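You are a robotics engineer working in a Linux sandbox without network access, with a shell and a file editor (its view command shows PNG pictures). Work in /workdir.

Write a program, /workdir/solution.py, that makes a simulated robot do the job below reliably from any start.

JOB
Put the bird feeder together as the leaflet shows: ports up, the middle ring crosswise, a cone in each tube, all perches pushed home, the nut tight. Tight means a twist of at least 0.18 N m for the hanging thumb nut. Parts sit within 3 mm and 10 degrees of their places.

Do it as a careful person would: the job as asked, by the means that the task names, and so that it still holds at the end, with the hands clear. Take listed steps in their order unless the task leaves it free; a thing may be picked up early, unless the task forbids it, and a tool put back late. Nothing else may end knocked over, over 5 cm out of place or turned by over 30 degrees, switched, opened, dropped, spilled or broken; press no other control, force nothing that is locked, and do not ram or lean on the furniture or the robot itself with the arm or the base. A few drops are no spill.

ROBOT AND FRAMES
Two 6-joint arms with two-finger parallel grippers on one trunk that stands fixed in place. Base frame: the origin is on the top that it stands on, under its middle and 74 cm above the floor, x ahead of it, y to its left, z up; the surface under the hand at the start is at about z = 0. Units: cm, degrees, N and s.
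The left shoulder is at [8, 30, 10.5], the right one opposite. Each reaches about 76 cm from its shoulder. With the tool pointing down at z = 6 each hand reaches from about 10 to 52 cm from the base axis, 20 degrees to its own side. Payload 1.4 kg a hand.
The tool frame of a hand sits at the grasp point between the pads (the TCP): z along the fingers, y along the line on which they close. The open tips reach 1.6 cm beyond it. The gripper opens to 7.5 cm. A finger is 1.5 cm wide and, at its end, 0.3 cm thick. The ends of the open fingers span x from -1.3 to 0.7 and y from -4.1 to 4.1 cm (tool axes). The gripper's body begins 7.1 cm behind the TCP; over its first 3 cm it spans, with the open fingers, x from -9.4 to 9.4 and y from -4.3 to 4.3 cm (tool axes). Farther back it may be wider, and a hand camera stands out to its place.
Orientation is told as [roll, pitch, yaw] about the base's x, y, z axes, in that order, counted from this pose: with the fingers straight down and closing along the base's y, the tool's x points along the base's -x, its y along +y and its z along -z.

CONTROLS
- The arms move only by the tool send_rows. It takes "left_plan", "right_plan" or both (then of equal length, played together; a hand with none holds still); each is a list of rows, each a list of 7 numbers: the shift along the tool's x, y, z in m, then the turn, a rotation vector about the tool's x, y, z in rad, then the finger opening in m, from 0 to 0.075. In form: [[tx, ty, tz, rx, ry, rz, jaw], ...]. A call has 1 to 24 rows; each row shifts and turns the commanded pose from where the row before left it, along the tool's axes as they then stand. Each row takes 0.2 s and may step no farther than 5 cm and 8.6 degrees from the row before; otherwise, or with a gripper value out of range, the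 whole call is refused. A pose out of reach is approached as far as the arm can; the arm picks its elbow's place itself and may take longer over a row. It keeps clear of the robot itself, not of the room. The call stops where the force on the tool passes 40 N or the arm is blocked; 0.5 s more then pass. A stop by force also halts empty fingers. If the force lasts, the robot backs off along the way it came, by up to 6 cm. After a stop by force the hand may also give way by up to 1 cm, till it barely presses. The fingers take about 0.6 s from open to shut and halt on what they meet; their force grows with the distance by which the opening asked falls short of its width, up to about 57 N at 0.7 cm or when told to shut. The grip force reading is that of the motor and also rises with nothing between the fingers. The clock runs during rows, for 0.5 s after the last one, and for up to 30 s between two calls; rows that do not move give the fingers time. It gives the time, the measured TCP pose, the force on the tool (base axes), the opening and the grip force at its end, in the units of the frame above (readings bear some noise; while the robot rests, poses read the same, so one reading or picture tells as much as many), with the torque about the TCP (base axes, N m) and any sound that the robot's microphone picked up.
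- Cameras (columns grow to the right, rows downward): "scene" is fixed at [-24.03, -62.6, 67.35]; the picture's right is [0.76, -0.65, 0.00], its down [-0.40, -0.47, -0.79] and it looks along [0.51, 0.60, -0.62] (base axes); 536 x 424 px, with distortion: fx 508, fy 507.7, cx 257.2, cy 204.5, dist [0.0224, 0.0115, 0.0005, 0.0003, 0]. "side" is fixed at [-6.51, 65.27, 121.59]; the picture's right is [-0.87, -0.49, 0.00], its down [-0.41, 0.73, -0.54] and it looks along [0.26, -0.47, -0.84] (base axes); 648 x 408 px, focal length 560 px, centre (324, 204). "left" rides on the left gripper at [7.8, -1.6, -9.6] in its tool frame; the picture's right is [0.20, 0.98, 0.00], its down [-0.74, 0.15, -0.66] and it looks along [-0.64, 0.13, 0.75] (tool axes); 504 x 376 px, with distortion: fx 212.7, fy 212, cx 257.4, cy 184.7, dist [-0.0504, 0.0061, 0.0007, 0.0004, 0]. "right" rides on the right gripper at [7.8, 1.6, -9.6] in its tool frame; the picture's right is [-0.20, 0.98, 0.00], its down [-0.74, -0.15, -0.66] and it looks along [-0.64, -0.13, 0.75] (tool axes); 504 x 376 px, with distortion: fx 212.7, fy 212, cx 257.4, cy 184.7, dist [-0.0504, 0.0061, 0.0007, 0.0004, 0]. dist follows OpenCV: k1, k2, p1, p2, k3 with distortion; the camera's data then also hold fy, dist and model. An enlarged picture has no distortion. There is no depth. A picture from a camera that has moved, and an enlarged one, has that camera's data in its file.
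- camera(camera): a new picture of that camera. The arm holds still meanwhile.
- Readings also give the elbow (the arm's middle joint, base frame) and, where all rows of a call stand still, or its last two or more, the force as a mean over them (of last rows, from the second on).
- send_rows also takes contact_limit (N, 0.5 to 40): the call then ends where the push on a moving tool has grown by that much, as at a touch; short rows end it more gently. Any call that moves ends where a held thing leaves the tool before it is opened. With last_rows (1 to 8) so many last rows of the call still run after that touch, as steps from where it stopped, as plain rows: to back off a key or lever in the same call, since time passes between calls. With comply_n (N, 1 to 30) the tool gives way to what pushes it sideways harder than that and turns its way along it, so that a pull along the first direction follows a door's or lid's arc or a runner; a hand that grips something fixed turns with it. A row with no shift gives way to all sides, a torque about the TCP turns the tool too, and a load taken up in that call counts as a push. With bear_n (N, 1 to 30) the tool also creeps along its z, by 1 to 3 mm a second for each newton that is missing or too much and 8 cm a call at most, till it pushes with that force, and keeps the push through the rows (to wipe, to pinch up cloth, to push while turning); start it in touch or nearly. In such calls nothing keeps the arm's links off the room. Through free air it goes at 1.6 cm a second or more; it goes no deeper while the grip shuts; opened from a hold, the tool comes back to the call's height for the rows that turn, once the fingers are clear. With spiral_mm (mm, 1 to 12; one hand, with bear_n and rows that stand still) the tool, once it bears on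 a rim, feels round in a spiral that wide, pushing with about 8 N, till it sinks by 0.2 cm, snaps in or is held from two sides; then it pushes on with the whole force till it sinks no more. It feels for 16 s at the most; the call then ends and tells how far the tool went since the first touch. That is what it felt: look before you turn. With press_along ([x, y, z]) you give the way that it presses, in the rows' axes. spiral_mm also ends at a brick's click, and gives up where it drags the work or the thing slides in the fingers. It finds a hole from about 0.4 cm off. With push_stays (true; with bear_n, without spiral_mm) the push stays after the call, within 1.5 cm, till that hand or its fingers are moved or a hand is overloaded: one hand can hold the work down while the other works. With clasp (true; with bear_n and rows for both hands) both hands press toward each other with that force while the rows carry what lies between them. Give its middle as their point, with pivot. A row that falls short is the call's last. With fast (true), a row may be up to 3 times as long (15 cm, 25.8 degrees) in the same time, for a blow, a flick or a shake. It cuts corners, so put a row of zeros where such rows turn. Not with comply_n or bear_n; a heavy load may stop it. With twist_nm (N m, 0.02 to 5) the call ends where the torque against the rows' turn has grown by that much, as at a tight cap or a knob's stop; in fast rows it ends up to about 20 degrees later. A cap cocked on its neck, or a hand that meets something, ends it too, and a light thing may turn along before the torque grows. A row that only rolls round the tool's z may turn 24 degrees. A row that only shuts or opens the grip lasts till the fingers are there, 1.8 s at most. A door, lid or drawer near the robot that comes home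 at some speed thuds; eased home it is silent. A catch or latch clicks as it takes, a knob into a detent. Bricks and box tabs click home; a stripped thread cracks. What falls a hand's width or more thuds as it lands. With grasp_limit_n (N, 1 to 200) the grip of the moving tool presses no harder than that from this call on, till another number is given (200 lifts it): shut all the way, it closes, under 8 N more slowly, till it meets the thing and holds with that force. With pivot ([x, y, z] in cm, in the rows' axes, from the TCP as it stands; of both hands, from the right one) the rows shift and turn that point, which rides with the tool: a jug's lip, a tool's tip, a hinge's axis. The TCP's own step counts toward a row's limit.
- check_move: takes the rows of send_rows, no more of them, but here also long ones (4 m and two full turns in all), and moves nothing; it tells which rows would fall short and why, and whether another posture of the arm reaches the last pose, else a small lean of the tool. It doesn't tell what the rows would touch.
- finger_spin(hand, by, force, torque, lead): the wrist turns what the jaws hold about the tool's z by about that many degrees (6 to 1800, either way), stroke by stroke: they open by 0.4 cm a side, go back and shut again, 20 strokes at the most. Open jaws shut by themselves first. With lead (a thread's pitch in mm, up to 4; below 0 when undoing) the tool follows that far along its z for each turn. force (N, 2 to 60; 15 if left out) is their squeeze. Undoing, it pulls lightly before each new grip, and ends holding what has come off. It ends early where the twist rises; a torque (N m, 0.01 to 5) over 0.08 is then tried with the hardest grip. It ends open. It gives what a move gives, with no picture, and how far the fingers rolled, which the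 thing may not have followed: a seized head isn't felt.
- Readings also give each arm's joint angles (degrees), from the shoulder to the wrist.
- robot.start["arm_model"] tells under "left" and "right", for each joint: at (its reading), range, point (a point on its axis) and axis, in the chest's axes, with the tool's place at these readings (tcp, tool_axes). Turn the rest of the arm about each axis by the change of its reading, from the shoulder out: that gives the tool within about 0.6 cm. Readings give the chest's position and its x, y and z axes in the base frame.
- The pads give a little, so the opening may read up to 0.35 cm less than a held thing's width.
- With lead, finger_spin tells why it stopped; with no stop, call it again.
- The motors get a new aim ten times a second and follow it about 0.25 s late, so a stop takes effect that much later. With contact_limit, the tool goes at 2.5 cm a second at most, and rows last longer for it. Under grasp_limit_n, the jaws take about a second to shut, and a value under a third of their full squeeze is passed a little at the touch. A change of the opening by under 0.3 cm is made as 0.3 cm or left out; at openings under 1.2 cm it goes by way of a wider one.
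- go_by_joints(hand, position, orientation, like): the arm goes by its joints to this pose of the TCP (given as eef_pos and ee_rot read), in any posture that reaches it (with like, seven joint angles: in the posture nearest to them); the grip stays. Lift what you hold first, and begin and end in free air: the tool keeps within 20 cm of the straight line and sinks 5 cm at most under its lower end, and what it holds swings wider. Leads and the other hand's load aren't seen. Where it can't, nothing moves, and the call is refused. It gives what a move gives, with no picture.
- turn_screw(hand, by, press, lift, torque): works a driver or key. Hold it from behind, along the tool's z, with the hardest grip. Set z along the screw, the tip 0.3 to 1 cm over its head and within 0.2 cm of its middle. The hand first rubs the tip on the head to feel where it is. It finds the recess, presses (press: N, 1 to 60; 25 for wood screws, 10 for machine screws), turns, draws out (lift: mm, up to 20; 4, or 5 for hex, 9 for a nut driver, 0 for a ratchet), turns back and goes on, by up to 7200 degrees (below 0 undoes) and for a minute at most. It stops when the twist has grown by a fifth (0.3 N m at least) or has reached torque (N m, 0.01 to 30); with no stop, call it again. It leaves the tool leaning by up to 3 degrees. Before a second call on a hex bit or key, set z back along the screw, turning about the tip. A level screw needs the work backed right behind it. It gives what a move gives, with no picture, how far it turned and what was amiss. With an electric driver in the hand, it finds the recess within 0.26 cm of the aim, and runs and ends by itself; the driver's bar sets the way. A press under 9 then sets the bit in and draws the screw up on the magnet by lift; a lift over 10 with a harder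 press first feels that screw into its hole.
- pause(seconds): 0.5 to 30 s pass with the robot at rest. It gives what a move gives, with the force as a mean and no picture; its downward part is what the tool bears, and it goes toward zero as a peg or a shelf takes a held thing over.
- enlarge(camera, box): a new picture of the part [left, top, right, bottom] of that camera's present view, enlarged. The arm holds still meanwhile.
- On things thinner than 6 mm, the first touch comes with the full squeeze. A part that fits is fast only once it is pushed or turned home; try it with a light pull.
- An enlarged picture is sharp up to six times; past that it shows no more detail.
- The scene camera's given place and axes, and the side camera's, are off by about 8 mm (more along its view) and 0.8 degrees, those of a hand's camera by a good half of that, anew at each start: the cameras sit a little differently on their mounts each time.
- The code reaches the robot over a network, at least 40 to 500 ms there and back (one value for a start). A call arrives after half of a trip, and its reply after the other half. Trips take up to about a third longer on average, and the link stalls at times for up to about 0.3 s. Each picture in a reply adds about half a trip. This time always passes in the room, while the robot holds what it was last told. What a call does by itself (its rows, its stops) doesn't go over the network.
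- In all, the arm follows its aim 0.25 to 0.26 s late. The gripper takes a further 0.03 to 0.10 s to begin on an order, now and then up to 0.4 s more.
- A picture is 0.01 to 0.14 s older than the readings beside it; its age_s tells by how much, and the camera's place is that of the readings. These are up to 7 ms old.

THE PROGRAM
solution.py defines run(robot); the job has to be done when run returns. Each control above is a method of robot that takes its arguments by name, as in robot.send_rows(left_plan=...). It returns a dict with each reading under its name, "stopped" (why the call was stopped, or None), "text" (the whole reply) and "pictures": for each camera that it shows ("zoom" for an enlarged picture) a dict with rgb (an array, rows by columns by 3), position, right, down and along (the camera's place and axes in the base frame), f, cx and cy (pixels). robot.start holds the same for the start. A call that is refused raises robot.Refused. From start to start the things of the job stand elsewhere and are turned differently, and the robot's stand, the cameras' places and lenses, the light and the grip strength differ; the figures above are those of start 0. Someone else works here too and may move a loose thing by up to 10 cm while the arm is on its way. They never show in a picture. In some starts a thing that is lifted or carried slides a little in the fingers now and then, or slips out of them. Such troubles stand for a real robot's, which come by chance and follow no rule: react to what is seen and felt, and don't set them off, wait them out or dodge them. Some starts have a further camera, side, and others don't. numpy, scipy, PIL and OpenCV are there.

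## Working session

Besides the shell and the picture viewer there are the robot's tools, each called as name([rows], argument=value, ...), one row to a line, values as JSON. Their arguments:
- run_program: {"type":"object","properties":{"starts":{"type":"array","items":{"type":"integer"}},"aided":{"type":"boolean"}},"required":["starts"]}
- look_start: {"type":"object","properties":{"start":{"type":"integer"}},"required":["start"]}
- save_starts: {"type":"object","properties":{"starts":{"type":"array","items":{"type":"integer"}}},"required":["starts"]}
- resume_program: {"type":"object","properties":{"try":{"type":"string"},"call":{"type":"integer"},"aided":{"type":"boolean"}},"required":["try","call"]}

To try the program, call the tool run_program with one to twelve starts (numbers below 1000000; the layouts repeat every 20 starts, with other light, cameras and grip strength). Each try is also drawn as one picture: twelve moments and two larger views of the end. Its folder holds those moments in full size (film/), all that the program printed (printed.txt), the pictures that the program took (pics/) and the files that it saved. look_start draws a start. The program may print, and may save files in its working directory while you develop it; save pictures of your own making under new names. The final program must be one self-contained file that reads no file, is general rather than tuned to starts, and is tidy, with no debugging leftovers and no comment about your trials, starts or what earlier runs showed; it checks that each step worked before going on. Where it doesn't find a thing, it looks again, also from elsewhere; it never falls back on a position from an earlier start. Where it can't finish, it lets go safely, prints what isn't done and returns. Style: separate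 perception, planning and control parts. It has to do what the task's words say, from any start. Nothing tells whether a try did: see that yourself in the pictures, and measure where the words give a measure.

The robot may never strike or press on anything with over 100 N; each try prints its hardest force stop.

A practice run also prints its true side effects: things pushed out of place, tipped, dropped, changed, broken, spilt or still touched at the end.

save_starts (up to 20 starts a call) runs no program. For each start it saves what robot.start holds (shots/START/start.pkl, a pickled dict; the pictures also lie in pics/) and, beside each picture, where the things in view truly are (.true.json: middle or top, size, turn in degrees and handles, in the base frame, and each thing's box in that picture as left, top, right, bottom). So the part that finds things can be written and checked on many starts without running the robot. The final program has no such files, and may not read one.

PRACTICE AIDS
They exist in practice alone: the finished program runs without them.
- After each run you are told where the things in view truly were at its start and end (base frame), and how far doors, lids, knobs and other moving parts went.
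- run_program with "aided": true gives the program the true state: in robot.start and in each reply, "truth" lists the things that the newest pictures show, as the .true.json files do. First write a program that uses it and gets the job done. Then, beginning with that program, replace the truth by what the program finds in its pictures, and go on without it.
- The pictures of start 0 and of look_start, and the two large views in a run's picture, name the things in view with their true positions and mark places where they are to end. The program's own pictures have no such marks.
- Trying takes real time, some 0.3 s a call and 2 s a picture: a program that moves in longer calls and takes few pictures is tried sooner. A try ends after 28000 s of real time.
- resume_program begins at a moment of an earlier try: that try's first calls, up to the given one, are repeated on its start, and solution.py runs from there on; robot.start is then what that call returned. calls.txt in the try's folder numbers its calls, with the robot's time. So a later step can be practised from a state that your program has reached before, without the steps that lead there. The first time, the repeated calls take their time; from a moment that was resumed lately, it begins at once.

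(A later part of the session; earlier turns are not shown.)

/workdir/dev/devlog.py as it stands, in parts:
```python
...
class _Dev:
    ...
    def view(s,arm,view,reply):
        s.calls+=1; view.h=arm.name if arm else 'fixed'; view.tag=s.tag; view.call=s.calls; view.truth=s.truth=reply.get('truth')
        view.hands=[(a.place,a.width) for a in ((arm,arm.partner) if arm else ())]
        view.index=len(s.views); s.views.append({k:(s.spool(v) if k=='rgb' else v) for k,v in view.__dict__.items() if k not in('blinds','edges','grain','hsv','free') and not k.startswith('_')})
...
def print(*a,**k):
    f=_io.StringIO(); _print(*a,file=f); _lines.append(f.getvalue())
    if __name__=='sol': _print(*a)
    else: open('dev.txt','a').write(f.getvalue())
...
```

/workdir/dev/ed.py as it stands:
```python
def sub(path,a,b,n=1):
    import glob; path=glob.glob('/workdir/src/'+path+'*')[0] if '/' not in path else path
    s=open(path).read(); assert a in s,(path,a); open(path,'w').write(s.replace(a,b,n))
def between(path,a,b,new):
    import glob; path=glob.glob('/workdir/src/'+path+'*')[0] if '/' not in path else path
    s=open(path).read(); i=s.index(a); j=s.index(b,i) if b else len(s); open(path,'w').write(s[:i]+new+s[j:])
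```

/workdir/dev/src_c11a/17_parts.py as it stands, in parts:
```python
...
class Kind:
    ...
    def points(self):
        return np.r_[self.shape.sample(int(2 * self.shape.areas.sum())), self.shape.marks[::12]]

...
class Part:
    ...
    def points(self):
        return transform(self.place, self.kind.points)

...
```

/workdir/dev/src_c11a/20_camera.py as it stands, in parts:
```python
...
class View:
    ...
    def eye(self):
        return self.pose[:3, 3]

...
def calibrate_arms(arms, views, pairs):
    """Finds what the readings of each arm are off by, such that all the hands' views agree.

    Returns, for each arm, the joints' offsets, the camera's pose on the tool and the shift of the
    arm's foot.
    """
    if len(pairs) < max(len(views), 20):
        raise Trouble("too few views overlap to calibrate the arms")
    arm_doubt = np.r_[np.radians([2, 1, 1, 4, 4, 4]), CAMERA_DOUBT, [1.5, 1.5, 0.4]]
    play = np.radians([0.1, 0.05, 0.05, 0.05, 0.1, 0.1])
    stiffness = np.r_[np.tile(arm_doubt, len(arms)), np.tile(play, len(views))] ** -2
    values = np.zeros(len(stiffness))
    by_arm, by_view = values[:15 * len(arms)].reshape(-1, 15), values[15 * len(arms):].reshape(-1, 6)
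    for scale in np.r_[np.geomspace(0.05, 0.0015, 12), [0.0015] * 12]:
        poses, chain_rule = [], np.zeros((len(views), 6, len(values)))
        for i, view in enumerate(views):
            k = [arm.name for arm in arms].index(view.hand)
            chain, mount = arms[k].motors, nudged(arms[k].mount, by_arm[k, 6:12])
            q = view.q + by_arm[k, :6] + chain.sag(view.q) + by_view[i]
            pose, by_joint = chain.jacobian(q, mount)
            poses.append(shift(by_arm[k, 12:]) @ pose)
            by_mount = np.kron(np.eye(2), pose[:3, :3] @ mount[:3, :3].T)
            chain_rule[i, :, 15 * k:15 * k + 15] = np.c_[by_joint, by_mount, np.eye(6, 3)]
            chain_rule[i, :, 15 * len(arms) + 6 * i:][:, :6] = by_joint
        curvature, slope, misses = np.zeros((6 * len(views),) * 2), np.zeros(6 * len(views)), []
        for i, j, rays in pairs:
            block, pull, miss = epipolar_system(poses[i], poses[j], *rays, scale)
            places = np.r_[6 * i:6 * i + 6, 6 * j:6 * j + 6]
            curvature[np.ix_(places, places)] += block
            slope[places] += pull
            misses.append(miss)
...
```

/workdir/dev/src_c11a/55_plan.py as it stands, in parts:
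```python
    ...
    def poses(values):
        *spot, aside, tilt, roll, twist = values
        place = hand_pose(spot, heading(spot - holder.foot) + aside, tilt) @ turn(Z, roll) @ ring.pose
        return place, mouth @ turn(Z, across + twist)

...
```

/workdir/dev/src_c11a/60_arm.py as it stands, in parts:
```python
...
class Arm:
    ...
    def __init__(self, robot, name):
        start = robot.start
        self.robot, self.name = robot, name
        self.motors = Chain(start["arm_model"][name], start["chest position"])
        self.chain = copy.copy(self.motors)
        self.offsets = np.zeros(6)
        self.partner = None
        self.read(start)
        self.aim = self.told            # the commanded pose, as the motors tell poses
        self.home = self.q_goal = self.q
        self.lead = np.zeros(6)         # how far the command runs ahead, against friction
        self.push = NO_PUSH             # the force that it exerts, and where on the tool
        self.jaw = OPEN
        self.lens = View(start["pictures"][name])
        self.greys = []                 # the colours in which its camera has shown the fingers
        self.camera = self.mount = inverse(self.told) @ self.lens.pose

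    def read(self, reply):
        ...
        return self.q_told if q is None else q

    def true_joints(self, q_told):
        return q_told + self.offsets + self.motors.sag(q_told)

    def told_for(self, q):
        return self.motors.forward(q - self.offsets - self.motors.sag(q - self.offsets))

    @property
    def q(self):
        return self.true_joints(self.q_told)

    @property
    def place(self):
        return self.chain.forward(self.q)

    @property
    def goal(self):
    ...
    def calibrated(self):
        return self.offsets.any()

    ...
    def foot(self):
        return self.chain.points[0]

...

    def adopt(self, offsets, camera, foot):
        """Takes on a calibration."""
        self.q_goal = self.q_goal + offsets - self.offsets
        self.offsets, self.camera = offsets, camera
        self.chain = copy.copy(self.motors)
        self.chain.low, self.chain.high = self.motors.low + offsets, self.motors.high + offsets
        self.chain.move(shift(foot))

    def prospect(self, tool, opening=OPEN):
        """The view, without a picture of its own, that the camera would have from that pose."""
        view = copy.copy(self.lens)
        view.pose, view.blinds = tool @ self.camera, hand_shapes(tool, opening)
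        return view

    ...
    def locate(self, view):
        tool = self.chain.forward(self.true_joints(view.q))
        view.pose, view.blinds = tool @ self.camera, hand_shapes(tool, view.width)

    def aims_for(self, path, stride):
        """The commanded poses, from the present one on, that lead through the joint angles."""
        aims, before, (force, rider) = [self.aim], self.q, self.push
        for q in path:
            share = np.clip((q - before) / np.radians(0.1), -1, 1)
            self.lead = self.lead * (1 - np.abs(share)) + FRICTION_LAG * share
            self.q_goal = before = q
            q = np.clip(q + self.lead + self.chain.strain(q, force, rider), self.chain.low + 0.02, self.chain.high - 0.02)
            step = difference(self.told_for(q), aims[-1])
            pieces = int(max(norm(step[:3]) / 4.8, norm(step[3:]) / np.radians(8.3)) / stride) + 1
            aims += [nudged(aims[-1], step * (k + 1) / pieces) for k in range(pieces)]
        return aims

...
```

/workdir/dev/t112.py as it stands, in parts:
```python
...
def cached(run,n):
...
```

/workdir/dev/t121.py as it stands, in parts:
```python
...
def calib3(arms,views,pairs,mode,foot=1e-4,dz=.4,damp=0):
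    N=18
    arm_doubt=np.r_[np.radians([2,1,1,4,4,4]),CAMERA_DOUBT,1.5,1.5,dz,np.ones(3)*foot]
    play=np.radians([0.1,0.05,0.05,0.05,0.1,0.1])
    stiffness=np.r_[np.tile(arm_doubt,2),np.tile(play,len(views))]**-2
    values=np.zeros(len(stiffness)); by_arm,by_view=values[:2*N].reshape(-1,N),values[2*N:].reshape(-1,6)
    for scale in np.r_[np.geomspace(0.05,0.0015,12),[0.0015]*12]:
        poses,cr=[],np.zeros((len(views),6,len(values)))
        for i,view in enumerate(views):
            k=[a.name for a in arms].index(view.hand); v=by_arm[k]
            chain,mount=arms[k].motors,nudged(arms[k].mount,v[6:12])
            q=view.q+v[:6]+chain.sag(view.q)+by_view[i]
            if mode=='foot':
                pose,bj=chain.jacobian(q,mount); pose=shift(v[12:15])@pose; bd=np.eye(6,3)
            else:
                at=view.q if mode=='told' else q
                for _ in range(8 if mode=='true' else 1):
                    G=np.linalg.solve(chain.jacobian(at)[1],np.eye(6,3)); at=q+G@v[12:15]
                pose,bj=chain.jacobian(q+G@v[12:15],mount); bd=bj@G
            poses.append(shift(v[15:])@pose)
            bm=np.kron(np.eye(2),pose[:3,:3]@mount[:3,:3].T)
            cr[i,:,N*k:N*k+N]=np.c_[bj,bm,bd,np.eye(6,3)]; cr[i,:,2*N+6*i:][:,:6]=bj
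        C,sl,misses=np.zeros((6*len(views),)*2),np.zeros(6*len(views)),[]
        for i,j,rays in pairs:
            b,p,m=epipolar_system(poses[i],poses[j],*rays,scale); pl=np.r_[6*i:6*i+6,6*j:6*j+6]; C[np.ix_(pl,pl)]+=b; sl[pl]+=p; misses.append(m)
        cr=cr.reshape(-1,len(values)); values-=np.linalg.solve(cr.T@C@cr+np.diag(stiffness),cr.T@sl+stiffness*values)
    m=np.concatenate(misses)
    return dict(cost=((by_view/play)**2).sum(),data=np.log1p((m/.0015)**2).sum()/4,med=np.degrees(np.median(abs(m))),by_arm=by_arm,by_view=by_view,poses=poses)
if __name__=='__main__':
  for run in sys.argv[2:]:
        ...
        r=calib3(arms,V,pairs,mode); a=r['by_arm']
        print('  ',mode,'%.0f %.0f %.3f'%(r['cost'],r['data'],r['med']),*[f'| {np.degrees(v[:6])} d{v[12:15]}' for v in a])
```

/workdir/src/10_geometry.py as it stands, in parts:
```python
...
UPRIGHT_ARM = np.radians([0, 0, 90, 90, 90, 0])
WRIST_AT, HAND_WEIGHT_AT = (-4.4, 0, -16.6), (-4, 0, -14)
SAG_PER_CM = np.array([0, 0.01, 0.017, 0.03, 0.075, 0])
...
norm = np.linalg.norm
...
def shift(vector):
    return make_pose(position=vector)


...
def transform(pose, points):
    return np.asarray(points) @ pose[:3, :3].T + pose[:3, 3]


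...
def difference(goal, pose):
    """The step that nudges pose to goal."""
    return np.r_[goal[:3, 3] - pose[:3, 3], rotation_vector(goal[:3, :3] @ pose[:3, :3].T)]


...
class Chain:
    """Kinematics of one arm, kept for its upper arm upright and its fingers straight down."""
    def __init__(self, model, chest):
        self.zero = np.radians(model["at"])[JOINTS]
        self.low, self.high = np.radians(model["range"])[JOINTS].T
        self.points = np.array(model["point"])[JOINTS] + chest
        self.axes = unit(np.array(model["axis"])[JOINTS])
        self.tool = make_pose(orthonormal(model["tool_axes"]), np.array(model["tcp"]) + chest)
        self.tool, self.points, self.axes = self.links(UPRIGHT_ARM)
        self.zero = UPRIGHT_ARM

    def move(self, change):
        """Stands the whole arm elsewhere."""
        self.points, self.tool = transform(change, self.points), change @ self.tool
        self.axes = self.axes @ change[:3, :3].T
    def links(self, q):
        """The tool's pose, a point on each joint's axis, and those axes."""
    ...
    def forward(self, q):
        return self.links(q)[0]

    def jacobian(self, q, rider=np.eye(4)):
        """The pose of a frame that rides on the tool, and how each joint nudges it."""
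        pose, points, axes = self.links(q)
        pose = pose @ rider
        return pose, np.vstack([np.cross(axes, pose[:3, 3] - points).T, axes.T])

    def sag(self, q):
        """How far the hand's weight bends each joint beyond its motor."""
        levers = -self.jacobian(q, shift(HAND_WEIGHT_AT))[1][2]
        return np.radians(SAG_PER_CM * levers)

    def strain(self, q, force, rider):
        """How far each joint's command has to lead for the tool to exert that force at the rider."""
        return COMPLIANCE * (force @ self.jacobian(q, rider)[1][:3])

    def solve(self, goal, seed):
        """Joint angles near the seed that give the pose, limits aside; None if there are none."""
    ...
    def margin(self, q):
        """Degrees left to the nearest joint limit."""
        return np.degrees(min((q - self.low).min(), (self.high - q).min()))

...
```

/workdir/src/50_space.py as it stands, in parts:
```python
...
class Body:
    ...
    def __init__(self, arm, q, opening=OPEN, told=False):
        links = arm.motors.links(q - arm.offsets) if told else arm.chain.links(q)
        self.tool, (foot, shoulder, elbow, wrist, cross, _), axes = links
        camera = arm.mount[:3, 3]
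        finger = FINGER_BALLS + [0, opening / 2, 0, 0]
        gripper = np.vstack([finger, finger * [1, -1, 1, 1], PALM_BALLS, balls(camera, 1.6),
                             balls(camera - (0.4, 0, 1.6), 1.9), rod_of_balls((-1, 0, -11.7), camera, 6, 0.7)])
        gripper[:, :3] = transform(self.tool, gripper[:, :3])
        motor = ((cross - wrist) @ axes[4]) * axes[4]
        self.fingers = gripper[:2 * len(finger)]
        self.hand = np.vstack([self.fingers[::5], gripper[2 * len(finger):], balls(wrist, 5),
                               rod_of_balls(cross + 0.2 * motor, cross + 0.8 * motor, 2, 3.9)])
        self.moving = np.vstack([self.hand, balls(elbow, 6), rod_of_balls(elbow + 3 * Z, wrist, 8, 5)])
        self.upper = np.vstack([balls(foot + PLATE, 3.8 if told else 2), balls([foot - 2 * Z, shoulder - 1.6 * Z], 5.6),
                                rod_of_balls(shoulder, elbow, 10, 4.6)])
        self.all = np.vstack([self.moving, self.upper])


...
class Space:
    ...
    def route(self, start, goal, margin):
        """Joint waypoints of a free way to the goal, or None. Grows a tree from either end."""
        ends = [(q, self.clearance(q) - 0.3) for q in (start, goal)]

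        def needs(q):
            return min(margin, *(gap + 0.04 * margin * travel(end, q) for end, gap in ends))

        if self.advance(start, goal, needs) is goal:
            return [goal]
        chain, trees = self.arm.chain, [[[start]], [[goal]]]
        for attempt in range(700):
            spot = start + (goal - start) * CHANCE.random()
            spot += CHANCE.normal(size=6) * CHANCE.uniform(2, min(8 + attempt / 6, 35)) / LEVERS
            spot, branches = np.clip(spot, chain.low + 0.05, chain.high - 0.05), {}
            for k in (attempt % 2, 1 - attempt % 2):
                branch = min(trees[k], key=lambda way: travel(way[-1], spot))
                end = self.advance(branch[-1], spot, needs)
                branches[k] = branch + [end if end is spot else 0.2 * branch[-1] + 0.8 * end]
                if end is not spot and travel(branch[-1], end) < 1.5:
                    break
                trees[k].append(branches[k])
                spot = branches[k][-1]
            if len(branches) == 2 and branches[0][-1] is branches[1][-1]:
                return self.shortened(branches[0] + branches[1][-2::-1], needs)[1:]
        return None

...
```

```bash
cd /workdir; cat src/40_find.py
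```

```text
# ======================================================================================
# Perception: finding the things
# ======================================================================================

CELL = 0.25
TABLE = np.dstack([*np.mgrid[4:62:CELL, -76:76:CELL], np.zeros((232, 608))])
TEAL = (135, 0.07, 0.45), (212, 0.38, 1)
STANDING = doubt([0.5, 0.5, 0.15], [1, 1, 8])
RESTING = doubt([0.5, 0.5, 0.25], [0.3, 0.3, 6])
UPRIGHT = doubt([0.5, 0.5, 0.25], 0.3)
TUMBLED = doubt(0.5, 8)
IN_HAND = doubt([0.3, 0.1, 0.3], [3, 6, 5])
PITCHES = (0, -3, 3, -6, 6, -9, 9, -13, 13)


def coloured(view, colour):
    """1 for each pixel of that colour, else 0."""
    return np.float32(cv2.inRange(view.hsv, *map(np.float32, colour)) > 0)


def striped(view, colour):
    """The same for narrow stripes alone that are paler than their ground, as a perch is on the wooden table."""
    red = cv2.blur(np.log1p(np.float32(view.rgb[..., 0])), (3, 3))
    return coloured(view, colour) * (cv2.morphologyEx(red, cv2.MORPH_TOPHAT, np.ones((11, 11))) > 0.2)


def colour_map(views, colour, height, marked=coloured):
    """For each cell of the table, the share of the views that show the colour at that height."""
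    cells, votes, weights = TABLE + height * Z, 0, 0
    for view in views:
        pixels, rays = view.project(cells), view.eye - cells
        weight = read_pixels(view.free, pixels) * (-rays @ view.pose[:3, 2] > 1)
        weight *= np.maximum(rays[..., 2], 0) / norm(rays, axis=2) ** 3 * view.focal[0] ** 2
        votes, weights = votes + weight * read_pixels(marked(view, colour), pixels), weights + weight
    return np.float32(votes / (weights + 2))


def spot_dish(views):
    """Roughly where the base stands, by its wide green dish; None if no view shows it."""
    window = round(1.4 * DISH_RADIUS / CELL)
    share = cv2.blur(colour_map(views, BASE.colour, 1.2), (window, window))
    share[(TABLE[..., 0] < 12) | (TABLE[..., 0] > 52) | (np.abs(TABLE[..., 1]) > 45)] = 0
    print("dish", share.max())  # DEV
    return TABLE.reshape(-1, 3)[share.argmax()] if share.max() > 0.45 else None


def find_trays(views):
    """The corners of each tray, anticlockwise."""
    teal = np.uint8(colour_map(views, TEAL, TRAY_RIM - 0.2) > 0.5)
    teal = cv2.morphologyEx(teal, cv2.MORPH_CLOSE, np.ones((3, 3)))
    trays = []
    for outline in cv2.findContours(teal.T.copy(), cv2.RETR_EXTERNAL, cv2.CHAIN_APPROX_SIMPLE)[0]:
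        if cv2.contourArea(outline) * CELL ** 2 > 300:
            middle, sides, angle = cv2.minAreaRect(np.float32(TABLE[0, 0, :2] + CELL * outline))
            sides = np.clip(TRAY_SIDES[np.argsort(sides)], np.subtract(sides, 1), sides)
            trays.append(cv2.boxPoints((middle, tuple(sides), angle)).astype(float))
    return trays


def colour_spots(kind, rest, views):
    """Places where something of the kind's colour and size lies in that way, the likeliest first."""
    marked = striped if rest is PERCH.rests[-1] else coloured
    share = colour_map(views, kind.colour, TRAY_FLOOR + transform(rest, kind.middle)[2], marked)
    wider = round((2 * kind.radius + 1.5) / CELL)
    share = cv2.morphologyEx(share, cv2.MORPH_TOPHAT, np.ones((wider, wider)))
    share = cv2.GaussianBlur(share, (0, 0), 0.5 * kind.span / CELL)
    peaks = (share == cv2.dilate(share, np.ones((9, 9)))) & (share > 0.25 * kind.radius / kind.span)
    peaks &= TABLE[..., 0] > 9          # nothing can be grasped nearer to the robot
    return TABLE[peaks][np.argsort(-share[peaks])]


def best_views(views, point, count):
    """The views that show the point in most detail."""
    showing = [view for view in views if unhidden(point[None], view, view.blinds)[0]]
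    return sorted(showing, key=lambda view: norm(point - view.eye) / view.focal[0])[:count]


def ways_to_lie(kind, rests, spot):
    return [shift(spot) @ turn(Z, yaw) @ rest for rest in rests
            for yaw in range(0, kind.period if rest[2, 2] == 1 else 180 if kind in (PERCH, TUBE) else 360, 10)]


def match_near(kind, rests, spot, views, radius):
    """How well the views show such a part lying within radius of the spot, and its pose."""
    step = np.clip(kind.radius / 6, 0.2, 0.3)
    return best_match(kind.shape, ways_to_lie(kind, rests, spot), views, lattice(X, Y, radius, step), 0.6 * step)


def match_tumbled(spot, views, radius):
    """The same for a ring that may be turned any way: first by its round body, then with its sockets."""
    body = RING.shape.only(norm(RING.shape.marks[:, :2], axis=1) < RING.radius + 0.02)
    offsets = np.concatenate([lattice(X, Y, radius, 0.33) + height * Z for height in (0, 0.45)])
    matches = [best_match(body, [shift(spot) @ RING.grounded(turn(Z, yaw) @ turn(X, lean))], views, offsets, 0.2)
               for lean in range(0, 91, 15) for yaw in np.arange(0, 360, 15 / np.sin(np.radians(lean + 1)))]
    poses = [pose @ over @ turn(Z, spin) for _, pose in sorted(matches, key=lambda match: -match[0])[:3]
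             for over in (np.eye(4), RING_FLIP) for spin in range(0, 180, 10)]
    return best_match(RING.shape, poses, views, cube(0.3, 0.15), 0.15)


def find_ring(spot, views):
    """A guess, from close views, at the way in which a ring lies near the spot."""
    _, pose = match_tumbled(spot, views, 3.5)
    guesses = [Guess(RING.shape, pose @ over @ turn(Z, spin), TUMBLED)
               for over in (np.eye(4), RING_FLIP) for spin in (-5, 0, 5)]
    for guess, reach in itertools.product(guesses, (0.2, 0.1)):
        fit([guess], views, reach)
    for g in guesses: print("   ring", transform(g.pose, RING.middle), g.pose[:3, 2], g.pose[:3, 0], "%.2f" % g.support)  # DEV
    return max(guesses, key=lambda guess: guess.support + 0.015 * guess.pose[2, 2])


def loop_score(pose, views):
    """How well the views show the wire loop on a nut in that pose."""
    whole = NUT.shape.joined(LOOP)
    loop = whole.only(whole.marks[:, 2] > NUT.height + 0.5)
    return best_match(loop, [pose @ turn(Z, roll) for roll in range(0, 180, 10)], views, cube(0.1, 0.1), 0.05)[0]


def find_loose_nut(spot, views):
    """A guess, from close views, at the way in which the nut lies near the spot."""
    matches = [best_match(NUT.shape, [pose], views, slab(1.8, 0.15), 0.1) for pose in ways_to_lie(NUT, NUT.rests, spot)]
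    guesses = [Guess(NUT.shape, pose, RESTING) for _, pose in sorted(matches, key=lambda match: -match[0])[:8]]
    for guess in guesses:
        fit([guess], views)
    best = max(guesses, key=lambda guess: guess.support)
    flipped = Guess(NUT.shape, best.pose @ shift(2 * Z) @ turn(X, 180), RESTING)
    fit([flipped], views)
    print("   resting", [(round(heading(g.pose[:3, 2])) if abs(g.pose[2, 2]) < 0.9 else "up", round(float(g.support), 2), round(float(loop_score(g.pose, views)), 2)) for g in (best, flipped)])  # DEV
    return max(best, flipped, key=lambda guess: guess.support + loop_score(guess.pose, views))


def tint(kind, pose, views):
    """The share of such a part's surface that has its colour in the views."""
    points, shares = transform(pose, kind.shape.sample(300)), [np.zeros(1)]
    for view in views:
        pixels = view.project(points[unhidden(points, view, [*view.blinds, (kind.shape, pose)])])
        if len(pixels):
            shares.append(read_pixels(coloured(view, kind.colour), pixels[None])[0])
    return np.concatenate(shares).mean()


def seek(kind, anyhow, views, scene):
    """Guesses at the lost parts of the kind, the best first: at those that lie as usual, or anyhow."""
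    count, tumbled = scene.lost[kind], anyhow and kind is RING
    rests = kind.rests if anyhow or kind is NUT else kind.rests[:1]
    if kind is TUBE:
        spots, radius = TABLE[::24, ::24].reshape(-1, 3), 3.2
    else:
        spots, radius = colour_spots(kind, rests[-1], views)[:count + 12], np.clip(0.85 * kind.radius, 1, 2.4)
    if kind in (TUBE, PERCH):
        spots = spots[scene.inside_trays(spots) > (-20 if anyhow else -1)]
    matcher = match_tumbled if tumbled else partial(match_near, kind, rests)
    matches = [matcher(spot, best_views(views, spot + Z, 4), radius)
               for spot in spots + scene.level(spots)[:, None] * Z if scene.vacant(spot + Z, -radius)]
    found = []
    for _, pose in sorted(matches, key=lambda match: -match[0]):
        middle = transform(pose, kind.middle)
        apart = all(norm(transform(other.pose, kind.middle) - middle) > 1.5 * kind.radius for other in found)
        if len(found) < count + 2 and apart and scene.vacant(middle, 0.25 + 0.35 * kind.radius):
            found.append(Guess(kind.shape, pose, TUMBLED if tumbled else STANDING))
            fit(found[-1:], best_views(views, middle, 5))
    tints = {guess: tint(kind, guess.pose, best_views(views, guess.pose[:3, 3] + Z, 5)) for guess in found}
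    found.sort(key=lambda guess: -guess.support - 0.5 * tints[guess])
    print("  seek", kind.name, " ".join("%.2f/%.2f(%.1f %.1f %.2f)" % (g.support, tints[g], *transform(g.pose, kind.middle)) for g in found))  # DEV
    unusual = {guess: abs(guess.pose[2, 2] - rests[0][2, 2]) > 0.5 and not tumbled for guess in found}
    return [guess for guess in found if guess.support > kind.proof + 0.1 * unusual[guess] and tints[guess] > 0.2][:count]


def has_perch(pose, side, views):
    """Whether the views show a perch in that socket of a ring in that pose."""
    poses = [pose @ turn(Z, yaw) @ socket_pose(side, SOCKET_DEPTH) for yaw in range(-8, 9, 2)]
    score, place = best_match(PERCH_STUB, poses, views, cube(0.2, 0.1), 0.07)
    print("   perch?", round(score, 2), round(tint(PERCH, place, views), 2))  # DEV
    return score > 0.3 and score + tint(PERCH, place, views) > 0.5


def identify(kind, pose, views):
    """The part that was found in that pose: for a ring, with the perches that it has."""
    if kind is not RING:
        return Part(kind, pose)
    sides = [side for side in (180, 0) if has_perch(pose, side, best_views(views, pose[:3, 3] + Z, 5))]
    return Part(RINGS[len(sides)], pose @ turn(Z, 180 * (sides == [0])))


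def find_leaflet(spots):
    """Points all over the upright board that most of the high spots lie on; None without one."""
    spots = spots[(spots[:, 2] > 3) & (spots[:, 2] < 35) & (spots[:, 0] > 35) & (spots[:, 0] < 75)]
    chance, best = np.random.default_rng(0), spots[:0]
    for _ in range(300 * (len(spots) > 60)):
        a, b, c = chance.choice(spots, 3, replace=False)
        normal = unit(np.cross(b - a, c - a))
        if abs(normal[0]) > 0.6:
            best = max(best, spots[np.abs((spots - a) @ normal) < 0.7], key=len)
    if len(best) < 60:
        return None
    normal = np.linalg.svd(best - best.mean(0), full_matrices=False)[2][2]
    across = unit(np.cross(Z, normal))
    up = np.cross(normal, across)
    foot = best.mean(0) - up * best.mean(0)[2] / up[2]
    left, right = np.percentile((best - foot) @ across, [2, 98])
    print("leaflet", len(spots), len(best), foot, up, left, right)  # DEV
    return np.array([foot + a * across + b * up
                     for a in np.arange(left - 6, right + 7, 1.5) for b in np.arange(0, 36, 1.5)])


def find_base(views, lean):
    """The pose of the base, free to lean by about so many degrees."""
    spot = spot_dish(views)
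    if spot is not None:
        views = list(dict.fromkeys(best_views(views, spot + Z, 5) + best_views(views, spot + 22 * Z, 4)))
        guess = Guess(BASE.shape, match_near(BASE, BASE.rests, spot, views, 2)[1], doubt(1, [lean, lean, 8]))
        fit([guess], views, 0.4)
        print("  base", guess.pose[:3, 3], round(guess.support, 2))  # DEV
        if guess.support > BASE.proof:
            return guess.pose
    raise Trouble("the hands' views don't show the base")


def table_tilt(scene):
    """The change of frame that brings the parts, as they were seen, to lie on the level table."""
    middles = np.array([part.middle for part in scene.parts])
    rise = [part.middle[2] - transform(scene.rested(part.kind, part.pose), part.kind.middle)[2]
            for part in scene.parts]
    rows = np.c_[middles[:, :2], np.ones(len(rise))]
    slope = np.linalg.solve(rows.T @ rows + np.diag([10, 10, 0]), rows.T @ rise)
    print("level", np.degrees(slope[:2]), slope[2].round(2), rise - rows @ slope)  # DEV
    return nudged(np.eye(4), np.array([0, 0, -slope[2], -slope[1], slope[0], 0]))


def spins(part, angles):
    """The part's pose, and the same turned about the vertical by these angles where that shows."""
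    angles = angles if part.kind.period > 1 or abs(part.place[2, 2]) < 0.9 else ()
    return [shift(part.middle) @ turn(Z, angle) @ shift(-part.middle) @ part.place for angle in (0, *angles)]


def find_lying(part, views):
    """A guess at a part that lies about where it was seen before."""
    _, pose = best_match(part.kind.shape, spins(part, (-10, -5, 5, 10)), views, slab(1.5, 0.12), 0.08, 0.1)
    guess = Guess(part.kind.shape, pose, RESTING)
    fit([guess], views, 0.1)
    print("   lying", part.kind.name, difference(guess.pose, part.place) / doubt(1, 1), "%.2f/%.2f" % (guess.support, tint(part.kind, guess.pose, views)))  # DEV
    return guess


def find_stack(base, views, radius=1.5, angle=0):
    """A guess at the base with what is on it, shifted and turned by so much at most."""
    shape = base.kind.shape
    guess = Guess(shape, best_match(shape, [base.place], views, slab(radius, 0.14), 0.09, 0.1)[1], UPRIGHT)
    fit([guess], views, 0.12)
    if base.kind is not BASE:
        perches = shape.only((norm(shape.marks[:, :2], axis=1) > 3) & (np.abs(shape.marks[:, 2] - 9) < 7))
        poses = [guess.pose @ turn(Z, yaw) for yaw in sorted(range(-angle, angle + 1), key=abs)]
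        guess.pose = best_match(perches, poses, views, lattice(X, Y, 0.1, 0.1), 0.08, 0.15)[1]
        fit([guess], views, 0.08)
    print("   stack", difference(guess.pose, base.place) / doubt(1, 1), "%.2f" % guess.support)  # DEV
    return guess


def pitched(part, pitch):
    """The pose of a held part if it has turned by that angle between the fingers."""
    pivot = part.carrier.place @ shift(FINGER_TIPS)
    return pivot @ turn(Y, pitch) @ inverse(pivot) @ part.place


def held_matches(part, view):
    """(score, pose) for each pitch that a part may have taken in the fingers, by its own hand's view."""
    tool, matches = part.carrier.place, []
    offsets = lattice(tool[:3, 0], tool[:3, 2], 1.0, 0.1)
    for pitch in PITCHES:
        poses = [pitched(part, pitch) @ turn(Z, spin) for spin in ((0, -4, 4, -8, 8) if part.kind.period > 1 else (0,))]
        score, pose = best_match(part.kind.shape, poses, [view], offsets, 0.07, 0.25)
        matches.append((score * (1 - 0.04 * abs(pitch) ** 0.5), pose))
    return sorted(matches, key=lambda match: -match[0])


def find_held(part, view):
    guess = Guess(part.kind.shape, held_matches(part, view)[0][1], IN_HAND, part.carrier.place[:3, :3])
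    fit([guess], [view], 0.1)
    print("   held", part.kind.name, difference(inverse(part.carrier.place) @ guess.pose, part.pose) / doubt(1, 1), "%.2f/%.2f" % (guess.support, tint(part.kind, guess.pose, [view])), part.carrier.width)  # DEV
    return guess


def sight_axes(point, view):
    """Three axes, of which the first runs along the line of sight to the point."""
    return np.linalg.svd((point - view.eye)[None])[2].T


def relate(part, target, own_view, other_view, skew=None, loose=True, height=0.0):
    """Sees a held part and its target, near that height on it, in the views of the two hands.

    The two arms' reckonings differ by a small skew, which may be known from the look before; the target
    is told in that of the part's arm. A loose part may have slid in the fingers.
    Returns the guesses at both, and the skew.
    """
    shape, offsets = part.kind.shape, cube(1.2, 0.12)
    if target.carrier:
        rough = fine = target.kind.shape
        target_pose = held_matches(target, other_view)[0][1]
    else:
        rough, fine = (target.kind.shape.focused(height, spread) for spread in (3, 1))
        across = unit(np.cross(Z, target.middle - other_view.eye))
        _, target_pose = best_match(rough, [target.place], [other_view], lattice(across, Z / 4, 1.2, 0.1), 0.07, 0.4)
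    agreement, options = scan(rough, target_pose, [own_view], -offsets, 0.07, [(shape, part.place)]), []
    agreement -= 0.1 * np.sum(offsets ** 2, 1) if skew is None else 0.5 * np.sum((offsets - skew) ** 2, 1)
    for score, pose in held_matches(part, own_view) if loose else [(0, part.place)]:
        scores = score + agreement + scan(shape, pose, [other_view], offsets, 0.07)
        options.append((scores.max(), offsets[scores.argmax()], pose))
    _, offset, pose = max(options, key=lambda option: option[0])
    other_view.move(shift(-offset))
    guesses = [Guess(shape, pose, doubt([0.2, 0.04, 0.04], [0.5, 1.3, 1.3]) * (1 if loose else 0.3),
                     sight_axes(pose[:3, 3], own_view)),
               Guess(fine, shift(-offset) @ target_pose, doubt(0.3, 1 if target.carrier else 0.4))]
    fit(guesses, [own_view, other_view], 0.08, [SURE, doubt(0.3, 0.4)])
    print("      relate", offset, round(_, 2), np.array([g.support for g in guesses]), difference(guesses[0].pose, part.place) / doubt(1, 1))  # DEV
    return *guesses, offset


def perch_depth(ring, side, view):
    """How deep a perch is in the ring's socket, by a view from its side; 0 if none is to be seen."""
    whole, poses = ring.kind.shape, [pitched(ring, pitch) for pitch in PITCHES]
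    guess = Guess(whole, best_match(whole, poses, [view], cube(1, 0.14), 0.08, 0.1)[1], doubt(0.3, 2))
    fit([guess], [view], 0.1)
    mouth = guess.pose @ socket_pose(side, 0)
    sight = unit(transform(inverse(mouth), view.eye) * (1, 1, 0))
    leans = [mouth @ turn(sight, lean) @ shift(-SOCKET_DEPTH * Z) for lean in np.arange(-7, 7.1, 0.5)]
    asides = np.outer(np.arange(-0.15, 0.16, 0.03), mouth[:3, :3] @ np.cross(sight, Z))
    score, home = best_match(PERCH_STUB, leans, [view], asides, 0.05)
    outs = np.arange(-0.3, 1.3, 0.04)
    ends = sum(scan(shape, home, [view], np.outer(outs, home[:3, 2]), 0.045) for shape in (PERCH_END, PERCH_FLANKS))
    print("   depth", round(guess.support, 2), round(score, 2), round(SOCKET_DEPTH - outs[ends.argmax()], 2))  # DEV
    return SOCKET_DEPTH - outs[ends.argmax()] if score > 0.33 else 0


def find_threaded(part, base, views):
    """A guess at a part that may be anywhere on the rod above its present pose."""
    for view in views:
        view.move(base.place @ inverse(find_stack(base, [view]).pose))
    rise = np.arange(-0.3, ROD_TOP - part.place[2, 3], 0.15)
    offsets = (lattice(X, Y, 0.3, 0.15) + rise[:, None, None] * Z).reshape(-1, 3)
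    leans = [shift(part.middle) @ turn(direction(azimuth), lean) @ shift(-part.middle) @ part.place
             for azimuth in range(0, 360, 45) for lean in (7, 15)]
    _, pose = best_match(part.kind.shape, spins(part, (-5, 5)) + leans, views, offsets, 0.08, 0.25)
    guesses = [Guess(part.kind.shape, pose, doubt(0.2, 3)), Guess(base.kind.shape, base.place, SURE)]
    fit(guesses, views, 0.1, [doubt(0.2, 0.3)] * len(views))
    e = inverse(part.place) @ guesses[0].pose; print("   seated", e[:3, 3], np.degrees(e[:2, 2]), round(heading(e[:3, 0])), np.array([g.support for g in guesses]))  # DEV
    return guesses[0]


def is_seated(kind, error):
    """Whether a part that is seen that far off its seat is in its place."""
    return (norm(transform(error, kind.middle)[:2]) < 0.42 and error[2, 3] < kind.rise
            and angle_between(error[:3, 2], Z) < (5 if kind in (TUBE, ROOF) else 8)
            and abs(wrapped(heading(error[:3, 0]), kind.period)) < 30)


def find_screwed_nut(spot, base, views):
    """A guess at the nut on the rod's thread near the spot, and how high it stands over its seat."""
    nut = Guess(NUT.shape, best_match(NUT.shape, [shift(spot)], views, cube(1.2, 0.12), 0.07, 0.1)[1], doubt(0.3, 2))
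    top = base.kind.shape.only(np.abs(base.kind.shape.marks[:, 2] - NUT_SEAT + 2) < 2.4)
    foot = make_pose(base.place[:3, :3], nut.pose[:3, 3] - (NUT_SEAT + 0.3) * Z)
    stack = Guess(top, best_match(top, [foot], views, cube(0.9, 0.1) * (0.3, 0.3, 1), 0.07)[1], doubt(0.3, 0.5))
    fit([nut, stack], views, 0.1)
    gap = (inverse(stack.pose) @ nut.pose)[2, 3] - NUT_SEAT
    print("   nut", nut.pose[:3, 3], np.degrees(nut.pose[:2, 2]), round(nut.support, 2), round(stack.support, 2), "gap %.2f" % gap)  # DEV
    return nut, gap


def match_base(base, view, radius, step):
    return best_match(base.kind.shape, [base.place], [view], lattice(X, Y, radius, step), 0.15)


def base_shift(base, view):
    """Where the view shows the base, if that is plainly not where it was; else None."""
    (near, _), (far, pose) = match_base(base, view, 2, 0.25), match_base(base, view, 12, 0.3)
    DEV.notes.append(("shift", DEV.calls, view.hand, near, far, pose[:3, 3] - base.place[:3, 3]))  # DEV
    return pose if far > 1.3 * near + 0.05 else None
```

```bash
cd /workdir/dev; cat > t122.py <<'EOF'
"damping of the shift taken up by the joints"
import t121,re
src=open('t121.py').read().split("if __name__")[0].replace("G=np.linalg.solve(chain.jacobian(at)[1],np.eye(6,3))","J=chain.jacobian(at)[1]*np.r_[[.01]*3,[1]*3][:,None]; G=.01*J.T@np.linalg.solve(J@J.T+damp**2*np.eye(6),np.eye(6,3))")
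exec(src)
for run in sys.argv[1:]:
    L,V,pairs=cached(run); arms=list(L['arms'].values())
    r=[norm((transform(a.motors.forward(v.q),WRIST_AT)-a.motors.points[0])[:2]) for v in V for a in arms if a.name==v.hand]
    print(run,len(V),np.sort(r)[:3])
    for damp in (0,.003,.01,.02,.032):
        r=calib3(arms,V,pairs,'told',damp=damp); a=r['by_arm']
        print('  ',damp,'%.0f %.0f %.3f'%(r['cost'],r['data'],r['med']),*[f'| d{v[12:15]}' for v in a],flush=True)
EOF
(timeout 250 python3 t122.py 036_start125 > /tmp/a.txt 2>&1 & timeout 250 python3 t122.py 029_start105 > /tmp/b.txt 2>&1; wait); cat /tmp/a.txt /tmp/b.txt
```

```text
036_start125 30 [ 5.97  7.35 11.51]
   0 31 1903 0.033 | d[-0.53  0.63  0.04] | d[-1.99  0.07  0.22]
   0.003 31 1903 0.033 | d[-0.53  0.63  0.03] | d[-2.01  0.07  0.22]
   0.01 29 1902 0.033 | d[-0.56  0.67 -0.  ] | d[-2.16  0.14  0.21]
   0.02 27 1908 0.033 | d[-0.65  0.75 -0.13] | d[-2.58  0.21  0.08]
   0.032 43 1950 0.036 | d[-0.6   0.68 -0.45] | d[-3.22  0.12 -0.05]
029_start105 30 [ 5.82 10.13 12.12]
   0 46 1642 0.041 | d[-0.56  0.08 -0.1 ] | d[-1.85 -0.67  0.1 ]
   0.003 46 1641 0.041 | d[-0.59  0.1  -0.1 ] | d[-1.87 -0.65  0.1 ]
   0.01 45 1640 0.041 | d[-0.79  0.27 -0.09] | d[-2.07 -0.49  0.08]
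   0.02 45 1646 0.042 | d[-1.12  0.62 -0.08] | d[-2.67 -0.16  0.03]
   0.032 71 1705 0.046 | d[-1.    0.49 -0.09] | d[-3.59 -0.39 -0.02]
```

```bash
cd /workdir; sed -n '/== call 1395/,$p' runs/036_start133/dev.txt | cut -c1-170 | head -60; cat dev/offline.py
```

```text
== call 1395 step13 t=1843 real 4197
   climb lookout [0.7  0.69 0.66 0.65] [  7.   5.   1.  22.   0.  16. -37.  22.]
   climb lookout [0.46 0.45 0.46 0.45] [ -4.  -7.   7. -71.  23. -10. -33.  20.]
   resting [(-40, 0.78, 0.59), (140, 0.68, 0.05)]
   ways 104 0.99 right 66
   handiest right 0.85 60
   lying nut [-0.2  -0.    0.03  0.02  0.02 -0.25] 0.73/0.66
   held nut [ 0.04 -0.07 -0.04  0.46 -0.16  0.08] 0.73/0.72 2.66
   climb sidestep [1.67 1.65 1.54 1.53] [-0. -0. -0. -0.  0.  0.]
!! 1414 no free way for the left arm
== call 1414 trouble t=1870 real 4246
   held nut [ 0.03 -0.07 -0.02  0.44 -0.11  0.05] 0.73/0.72 2.66
   down 0.5 -0.8 [ 0.06  0.07 -0.03]
   down 0.25 -0.7 [ 0.07  0.05 -0.09]
   down 0.05 0.1 [ 0.06  0.04 -0.03]
   down -0.1 2.4 [0.1  0.07 0.07]
   climb lookout [ 0.69  0.39  0.7  -1.31] [  1.   2.   0. -28.  41.  -6.  11.  25.]
   climb lookout [0.7 0.7 0.7 0.7] [-0.  3. -0. 35. 35. 15. 22. 25.]
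   climb lookout [0.7  0.65 0.7  0.7 ] [ -7.  -2.   4. -11.  43.  -1.   2.  25.]
   climb lookout [0.7 0.7 0.7 0.7] [-5. -4.  8. 34. 67. -5. 31. 27.]
   stack [ 0.11 -0.03 -0.08  0.14  0.15 -0.35] 0.57
   yaw [30.9  21.93 -0.08] 0.57 []
   climb lookout [0.7  0.68 0.69 0.7 ] [  8.  -6.  -1. -35.   0. -14.  29.  27.]
   climb lookout [0.46 0.46 0.46 0.46] [  3.   1.   6. -38.  28.   9. -12.  20.]
   resting [(-40, 0.75, 0.56), (139, 0.65, 0.16)]
   ways 104 0.99 right 66
   handiest right 0.93 66
   lying nut [ 0.04 -0.07 -0.16 -0.01 -0.   -0.3 ] 0.73/0.67
   held nut [ 0.1  -0.07  0.01  0.29  0.06 -0.82] 0.70/0.65 2.74
   climb sidestep [1.53 1.43 1.44 1.54] [-0. -0. -0. -0.  1.  0.]
!! 1467 no free way for the left arm
== call 1467 trouble t=1944 real 4374
   held nut [ 0.09 -0.07  0.02  0.23  0.12 -0.84] 0.70/0.67 2.74
   down 0.5 0.3 [ 0.04  0.06 -0.02]
   down 0.25 -1.2 [-0.01 -0.01 -0.07]
   down 0.05 1.0 [ 0.1  -0.02 -0.09]
   down -0.1 0.6 [0.02 0.09 0.04]
   climb lookout [ 0.69  0.15 -0.24  0.7 ] [  7.   4.  -2. -39.  38. -17.   5.  31.]
   climb lookout [0.69 0.7  0.7  0.69] [-1.  6. -3. 34. 29. 11. 24. 25.]
   climb lookout [0.66 0.7  0.66 0.7 ] [ 1. -1.  1. 17. 73. 21. 34. 28.]
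   climb lookout [0.7 0.7 0.7 0.7] [ -3.  -7.   1.  18.  67.  -1. -13.  26.]
   stack [ 0.05 -0.03 -0.    0.15  0.12 -0.24] 0.57
   yaw [30.94 21.9  -0.  ] 0.57 []
   climb lookout [0.7 0.7 0.7 0.7] [  6.  -4.  -3. -55.   0. -19.  24.  19.]
   climb lookout [0.47 0.46 0.47 0.47] [ 4.  5.  0. 32. 12. 18. 40. 19.]
   resting [(-41, 0.74, 0.69), (140, 0.66, 0.16)]
   ways 104 0.99 right 66
   handiest right 0.93 66
   lying nut [-0.14 -0.03  0.03  0.01  0.01 -0.14] 0.71/0.68
   held nut [ 0.06 -0.08  0.05  0.23  0.16 -0.68] 0.74/0.67 2.66
   climb sidestep [1.56 1.44 1.48 1.5 ] [-0. -0. -0. -0. -0. -0.]
!! 1525 no free way for the left arm
== call 1525 trouble t=2025 real 4495
   held nut [ 0.07 -0.08  0.04  0.25  0.15 -0.68] 0.73/0.66 2.66
   down 0.5 -1.3 [ 0.02 -0.   -0.08]
   down 0.25 -0.6 [ 0.08 -0.07 -0.09]
   down 0.05 -2.1 [ 0.03 -0.01 -0.07]
   down -0.1 2.0 [ 0.05 -0.06  0.06]
   climb lookout [ 0.27 -1.31  0.4   0.19] [  5.  -5.  -1. -32.  47.  -7. -40.  30.]
   climb lookout [0.7  0.7  0.69 0.69] [  1.  -8.   1.  -2.  57.   2. -22.  27.]
import glob,pickle,sys,time
def load(upto='99'):
    g={'__name__':'sol'}
    import types
    m=types.ModuleType('sol'); sys.modules['sol']=m
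    for f in sorted(glob.glob('/workdir/src/*.py')):
        if f.split('/')[-1][:2]<=upto: exec(compile(open(f).read(),f,'exec'),m.__dict__)
    exec(compile(open('/workdir/dev/devlog.py').read(),'devlog','exec'),m.__dict__)
    return {k:v for k,v in m.__dict__.items() if not k.startswith('__')}
globals().update(load())
np.set_printoptions(precision=2,suppress=True,linewidth=200)
class Obj: pass
def picture(run,ref):
    return cv2.imdecode(np.fromfile(run+'/views.bin',np.uint8,ref[1],offset=ref[0]) if isinstance(ref,tuple) else ref,1)
class Lazy(View):
    @cached_property
    def rgb(self): return picture(self._run,self._ref)
def lazy(run,d):
    v=Lazy.__new__(Lazy); v.__dict__.update(d); v._ref=v.__dict__.pop('rgb'); v._run=run; v._ridges={}; v.blinds=[]
    return v
def load_run(run):
    if '/' not in run: run=sorted(glob.glob(f'/workdir/runs/{run}*'))[0]
    L=pickle.load(open(run+'/log.pkl','rb')); V=[]
    for d in L['views']:
        v=lazy(run,d); V.append(v)
        for p,w in d.get('hands',[]): v.blinds+=hand_shapes(p,w)
    L['views']=V; A={}
    for d in L['arms']:
        a=Obj(); a.__dict__.update(d)
        for k in('chain','motors'): c=Chain.__new__(Chain); c.__dict__.update(d[k]); setattr(a,k,c)
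        A[a.name]=a
    L['arms']=A
    return L
def sheet(ims,cols,out='/workdir/dev/m.png',labels=None,flip=True):
    h=max(i.shape[0] for i in ims); w=max(i.shape[1] for i in ims); W=np.zeros((h*((len(ims)+cols-1)//cols),w*cols,3),np.uint8)
    for k,i in enumerate(ims):
        W[h*(k//cols):h*(k//cols)+i.shape[0],w*(k%cols):w*(k%cols)+i.shape[1]]=i[::-1,::-1] if flip else i
        if labels: cv2.putText(W,str(labels[k]),(w*(k%cols)+3,h*(k//cols)+13),0,.45,(255,0,0),1,cv2.LINE_AA)
    cv2.imwrite(out,W[...,::-1])

def overlay(view,px,su,scale=1,crop=None):
    im=view.rgb; o=np.zeros(2)
    if crop and len(px):
        c=(px.min(0)+px.max(0))/2; half=max((px.max(0)-px.min(0)).max()/2*1.15,20); o=c-half; scale=crop/(2*half)
        im=cv2.warpAffine(im,np.array([[scale,0,-o[0]*scale],[0,scale,-o[1]*scale]]),(crop,crop),flags=cv2.INTER_CUBIC)
    else: im=cv2.warpAffine(im,np.array([[scale,0,0],[0,scale,0.]]),(int(im.shape[1]*scale),int(im.shape[0]*scale)),flags=cv2.INTER_LINEAR)
    for p,s in zip((px-o)*scale,su): cv2.circle(im,tuple(int(x) for x in p*16),12,(255,255,255) if s>.4 else (255,0,0),-1,cv2.LINE_AA,4)
    return im
def fit_images(rec,V,**k): return [overlay(V[i],px,su,**k) for i,_,px,su in rec['views']]
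def rectify(v,T,a,b,ra,rb,o=np.zeros(3),s=50):
    A,B=np.meshgrid(np.arange(ra[0],ra[1],1/s),np.arange(rb[0],rb[1],1/s))
    im=read_pixels(v.rgb,v.project(transform(T,o+A[...,None]*a+B[...,None]*b))); im=np.uint8(255*(im/255.)**.6)
    for k in range(int(np.ceil(ra[0])),int(ra[1])+1):
        for m in range(int(np.ceil(rb[0])),int(rb[1])+1): cv2.circle(im,(int((k-ra[0])*s),int((m-rb[0])*s)),1,(255,0,0) if k and m else (0,255,0),-1)
        cv2.putText(im,str(k),(int((k-ra[0])*s),10),0,.35,(255,0,0),1)
    for m in range(int(np.ceil(rb[0])),int(rb[1])+1): cv2.putText(im,str(m),(0,int((m-rb[0])*s)),0,.35,(255,0,0),1)
    return im
def load_check(run,call):
    import io,zlib,base64
    L=pickle.load(open(glob.glob(f'/workdir/runs/{run}*')[0]+'/log.pkl','rb')); G=sys.modules['sol'].__dict__
    class U(pickle.Unpickler):
        def persistent_load(u,k): return None if k=='robot' else G[k]
    return U(io.BytesIO(zlib.decompress(base64.b64decode(L['checks'][call][1])))).load()
```

```bash
cd /workdir; cp -r src dev/src_c12
cd dev; PYTHONPATH=.:$PYTHONPATH python3 - <<'EOF'
from ed import *
sub('10','''        self.zero = UPRIGHT_ARM

''','''        self.zero = UPRIGHT_ARM
        self.offsets = np.zeros(6)      # what the motors' readings are off by, joint by joint
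        self.drift = np.zeros(3)        # and by what shift of the tool on top of that

''')
between('10','    def sag(self, q):','    def strain(','''    def give(self, readings):
        """How far the hand's weight bends each joint beyond its motor, and how far each cm of drift does."""
        tool, jacobian = self.jacobian(readings)
        x, y, _ = tool[:3, :3] @ HAND_WEIGHT_AT
        levers = x * jacobian[4] - y * jacobian[3] - jacobian[2]
        jacobian[3:] *= 100
        return np.radians(SAG_PER_CM * levers), np.linalg.solve(jacobian.T @ jacobian + 2 * np.eye(6), jacobian[:3].T)

    def true(self, readings):
        """The joints' true angles at these readings of the motors."""
        sag, by_drift = self.give(readings)
        return readings + self.offsets + sag + by_drift @ self.drift

    def readings(self, q, rounds=1):
        """The reverse of that, closer with each round."""
        readings = q - self.offsets
        for _ in range(rounds):
            readings += q - self.true(readings)
        return readings

    def within_limits(self, readings, spare):
        return np.clip(readings, self.low + spare, self.high - spare)

''')
sub('10','''        return np.degrees(min((q - self.low).min(), (self.high - q).min()))''','''        readings = self.readings(q)
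        return np.degrees(min((readings - self.low).min(), (self.high - readings).min()))''')
sub('20','''the camera's pose on the tool and the shift of the
    arm's foot.
''','''the camera's pose on the tool and the tool's drift.
''')
sub('20','''            q = view.q + by_arm[k, :6] + chain.sag(view.q) + by_view[i]
            pose, by_joint = chain.jacobian(q, mount)
            poses.append(shift(by_arm[k, 12:]) @ pose)
''','''            sag, by_drift = chain.give(view.q)
            q = view.q + by_arm[k, :6] + sag + by_drift @ by_arm[k, 12:] + by_view[i]
            pose, by_joint = chain.jacobian(q, mount)
            poses.append(pose)
''')
sub('20','np.c_[by_joint, by_mount, np.eye(6, 3)]','np.c_[by_joint, by_mount, by_joint @ by_drift]')
sub('50','arm.motors.links(q - arm.offsets)','arm.motors.links(arm.motors.readings(q))')
sub('50','np.clip(spot, chain.low + 0.05, chain.high - 0.05), {}','chain.true(chain.within_limits(chain.readings(spot), 0.05)), {}')
sub('60','''        self.offsets = np.zeros(6)
''','')
between('60','    def true_joints(self, q_told):','    @property\n    def place','''    def told_for(self, q):
        return self.motors.forward(self.motors.within_limits(self.motors.readings(q, 5), 0.02))

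    @property
    def q(self):
        return self.motors.true(self.q_told)

''')
sub('60','return self.offsets.any()','return self.motors.offsets.any()')
between('60','    def adopt(self','    def prospect(','''    def adopt(self, offsets, camera, drift):
        """Takes on a calibration."""
        readings = self.motors.readings(self.q_goal, 5)
        self.motors.offsets, self.camera, self.motors.drift = offsets, camera, drift
        self.chain, self.q_goal = copy.copy(self.motors), self.motors.true(readings)

''')
sub('60','self.chain.forward(self.true_joints(view.q))','self.chain.forward(self.motors.true(view.q))')
sub('60','''            q = np.clip(q + self.lead + self.chain.strain(q, force, rider), self.chain.low + 0.02, self.chain.high - 0.02)
            step = difference(self.told_for(q), aims[-1])
''','''            step = difference(self.told_for(q + self.lead + self.chain.strain(q, force, rider)), aims[-1])
''')
EOF
cat ed.py; cd ..; grep -n "offsets\b" src/*.py | grep -i "arm\.\|self\." ; grep -n "\.low\|\.high\|\.sag\|true_joints" src/*.py; sed -n '/def give/,/def solve/p' src/10_geometry.py | tail -12; sed -n '/def joints_for/,/def goal/p' src/60_arm.py
```

```text
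def sub(path,a,b,n=1):
    import glob; path=glob.glob('/workdir/src/'+path+'*')[0] if '/' not in path else path
    s=open(path).read(); assert a in s,(path,a); open(path,'w').write(s.replace(a,b,n))
def between(path,a,b,new):
    import glob; path=glob.glob('/workdir/src/'+path+'*')[0] if '/' not in path else path
    s=open(path).read(); i=s.index(a); j=s.index(b,i) if b else len(s); open(path,'w').write(s[:i]+new+s[j:])
src/10_geometry.py:97:        self.offsets = np.zeros(6)      # what the motors' readings are off by, joint by joint
src/10_geometry.py:135:        return readings + self.offsets + sag + by_drift @ self.drift
src/10_geometry.py:139:        readings = q - self.offsets
src/60_arm.py:108:        return self.motors.offsets.any()
src/60_arm.py:126:    def adopt(self, offsets, camera, drift):
src/60_arm.py:129:        self.motors.offsets, self.camera, self.motors.drift = offsets, camera, drift
src/10_geometry.py:91:        self.low, self.high = np.radians(model["range"])[JOINTS].T
src/10_geometry.py:145:        return np.clip(readings, self.low + spare, self.high - spare)
src/10_geometry.py:166:        return np.degrees(min((readings - self.low).min(), (self.high - readings).min()))
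src/80_job.py:290:                self.lower(part, foot, height, yaw)
src/80_job.py:308:        self.lower(part, self.sight_rod(part, seat[2, 3]), seat[2, 3], yaw, firmness)
        for _ in range(rounds):
            readings += q - self.true(readings)
        return readings

    def within_limits(self, readings, spare):
        return np.clip(readings, self.low + spare, self.high - spare)

    def strain(self, q, force, rider):
        """How far each joint's command has to lead for the tool to exert that force at the rider."""
        return COMPLIANCE * (force @ self.jacobian(q, rider)[1][:3])

    def solve(self, goal, seed):
    def joints_for(self, told):
        q = self.motors.solve(told, self.q_told)
        return self.q_told if q is None else q

    def told_for(self, q):
        return self.motors.forward(self.motors.within_limits(self.motors.readings(q, 5), 0.02))

    @property
    def q(self):
        return self.motors.true(self.q_told)

    @property
    def place(self):
        return self.chain.forward(self.q)

    @property
    def goal(self):
```

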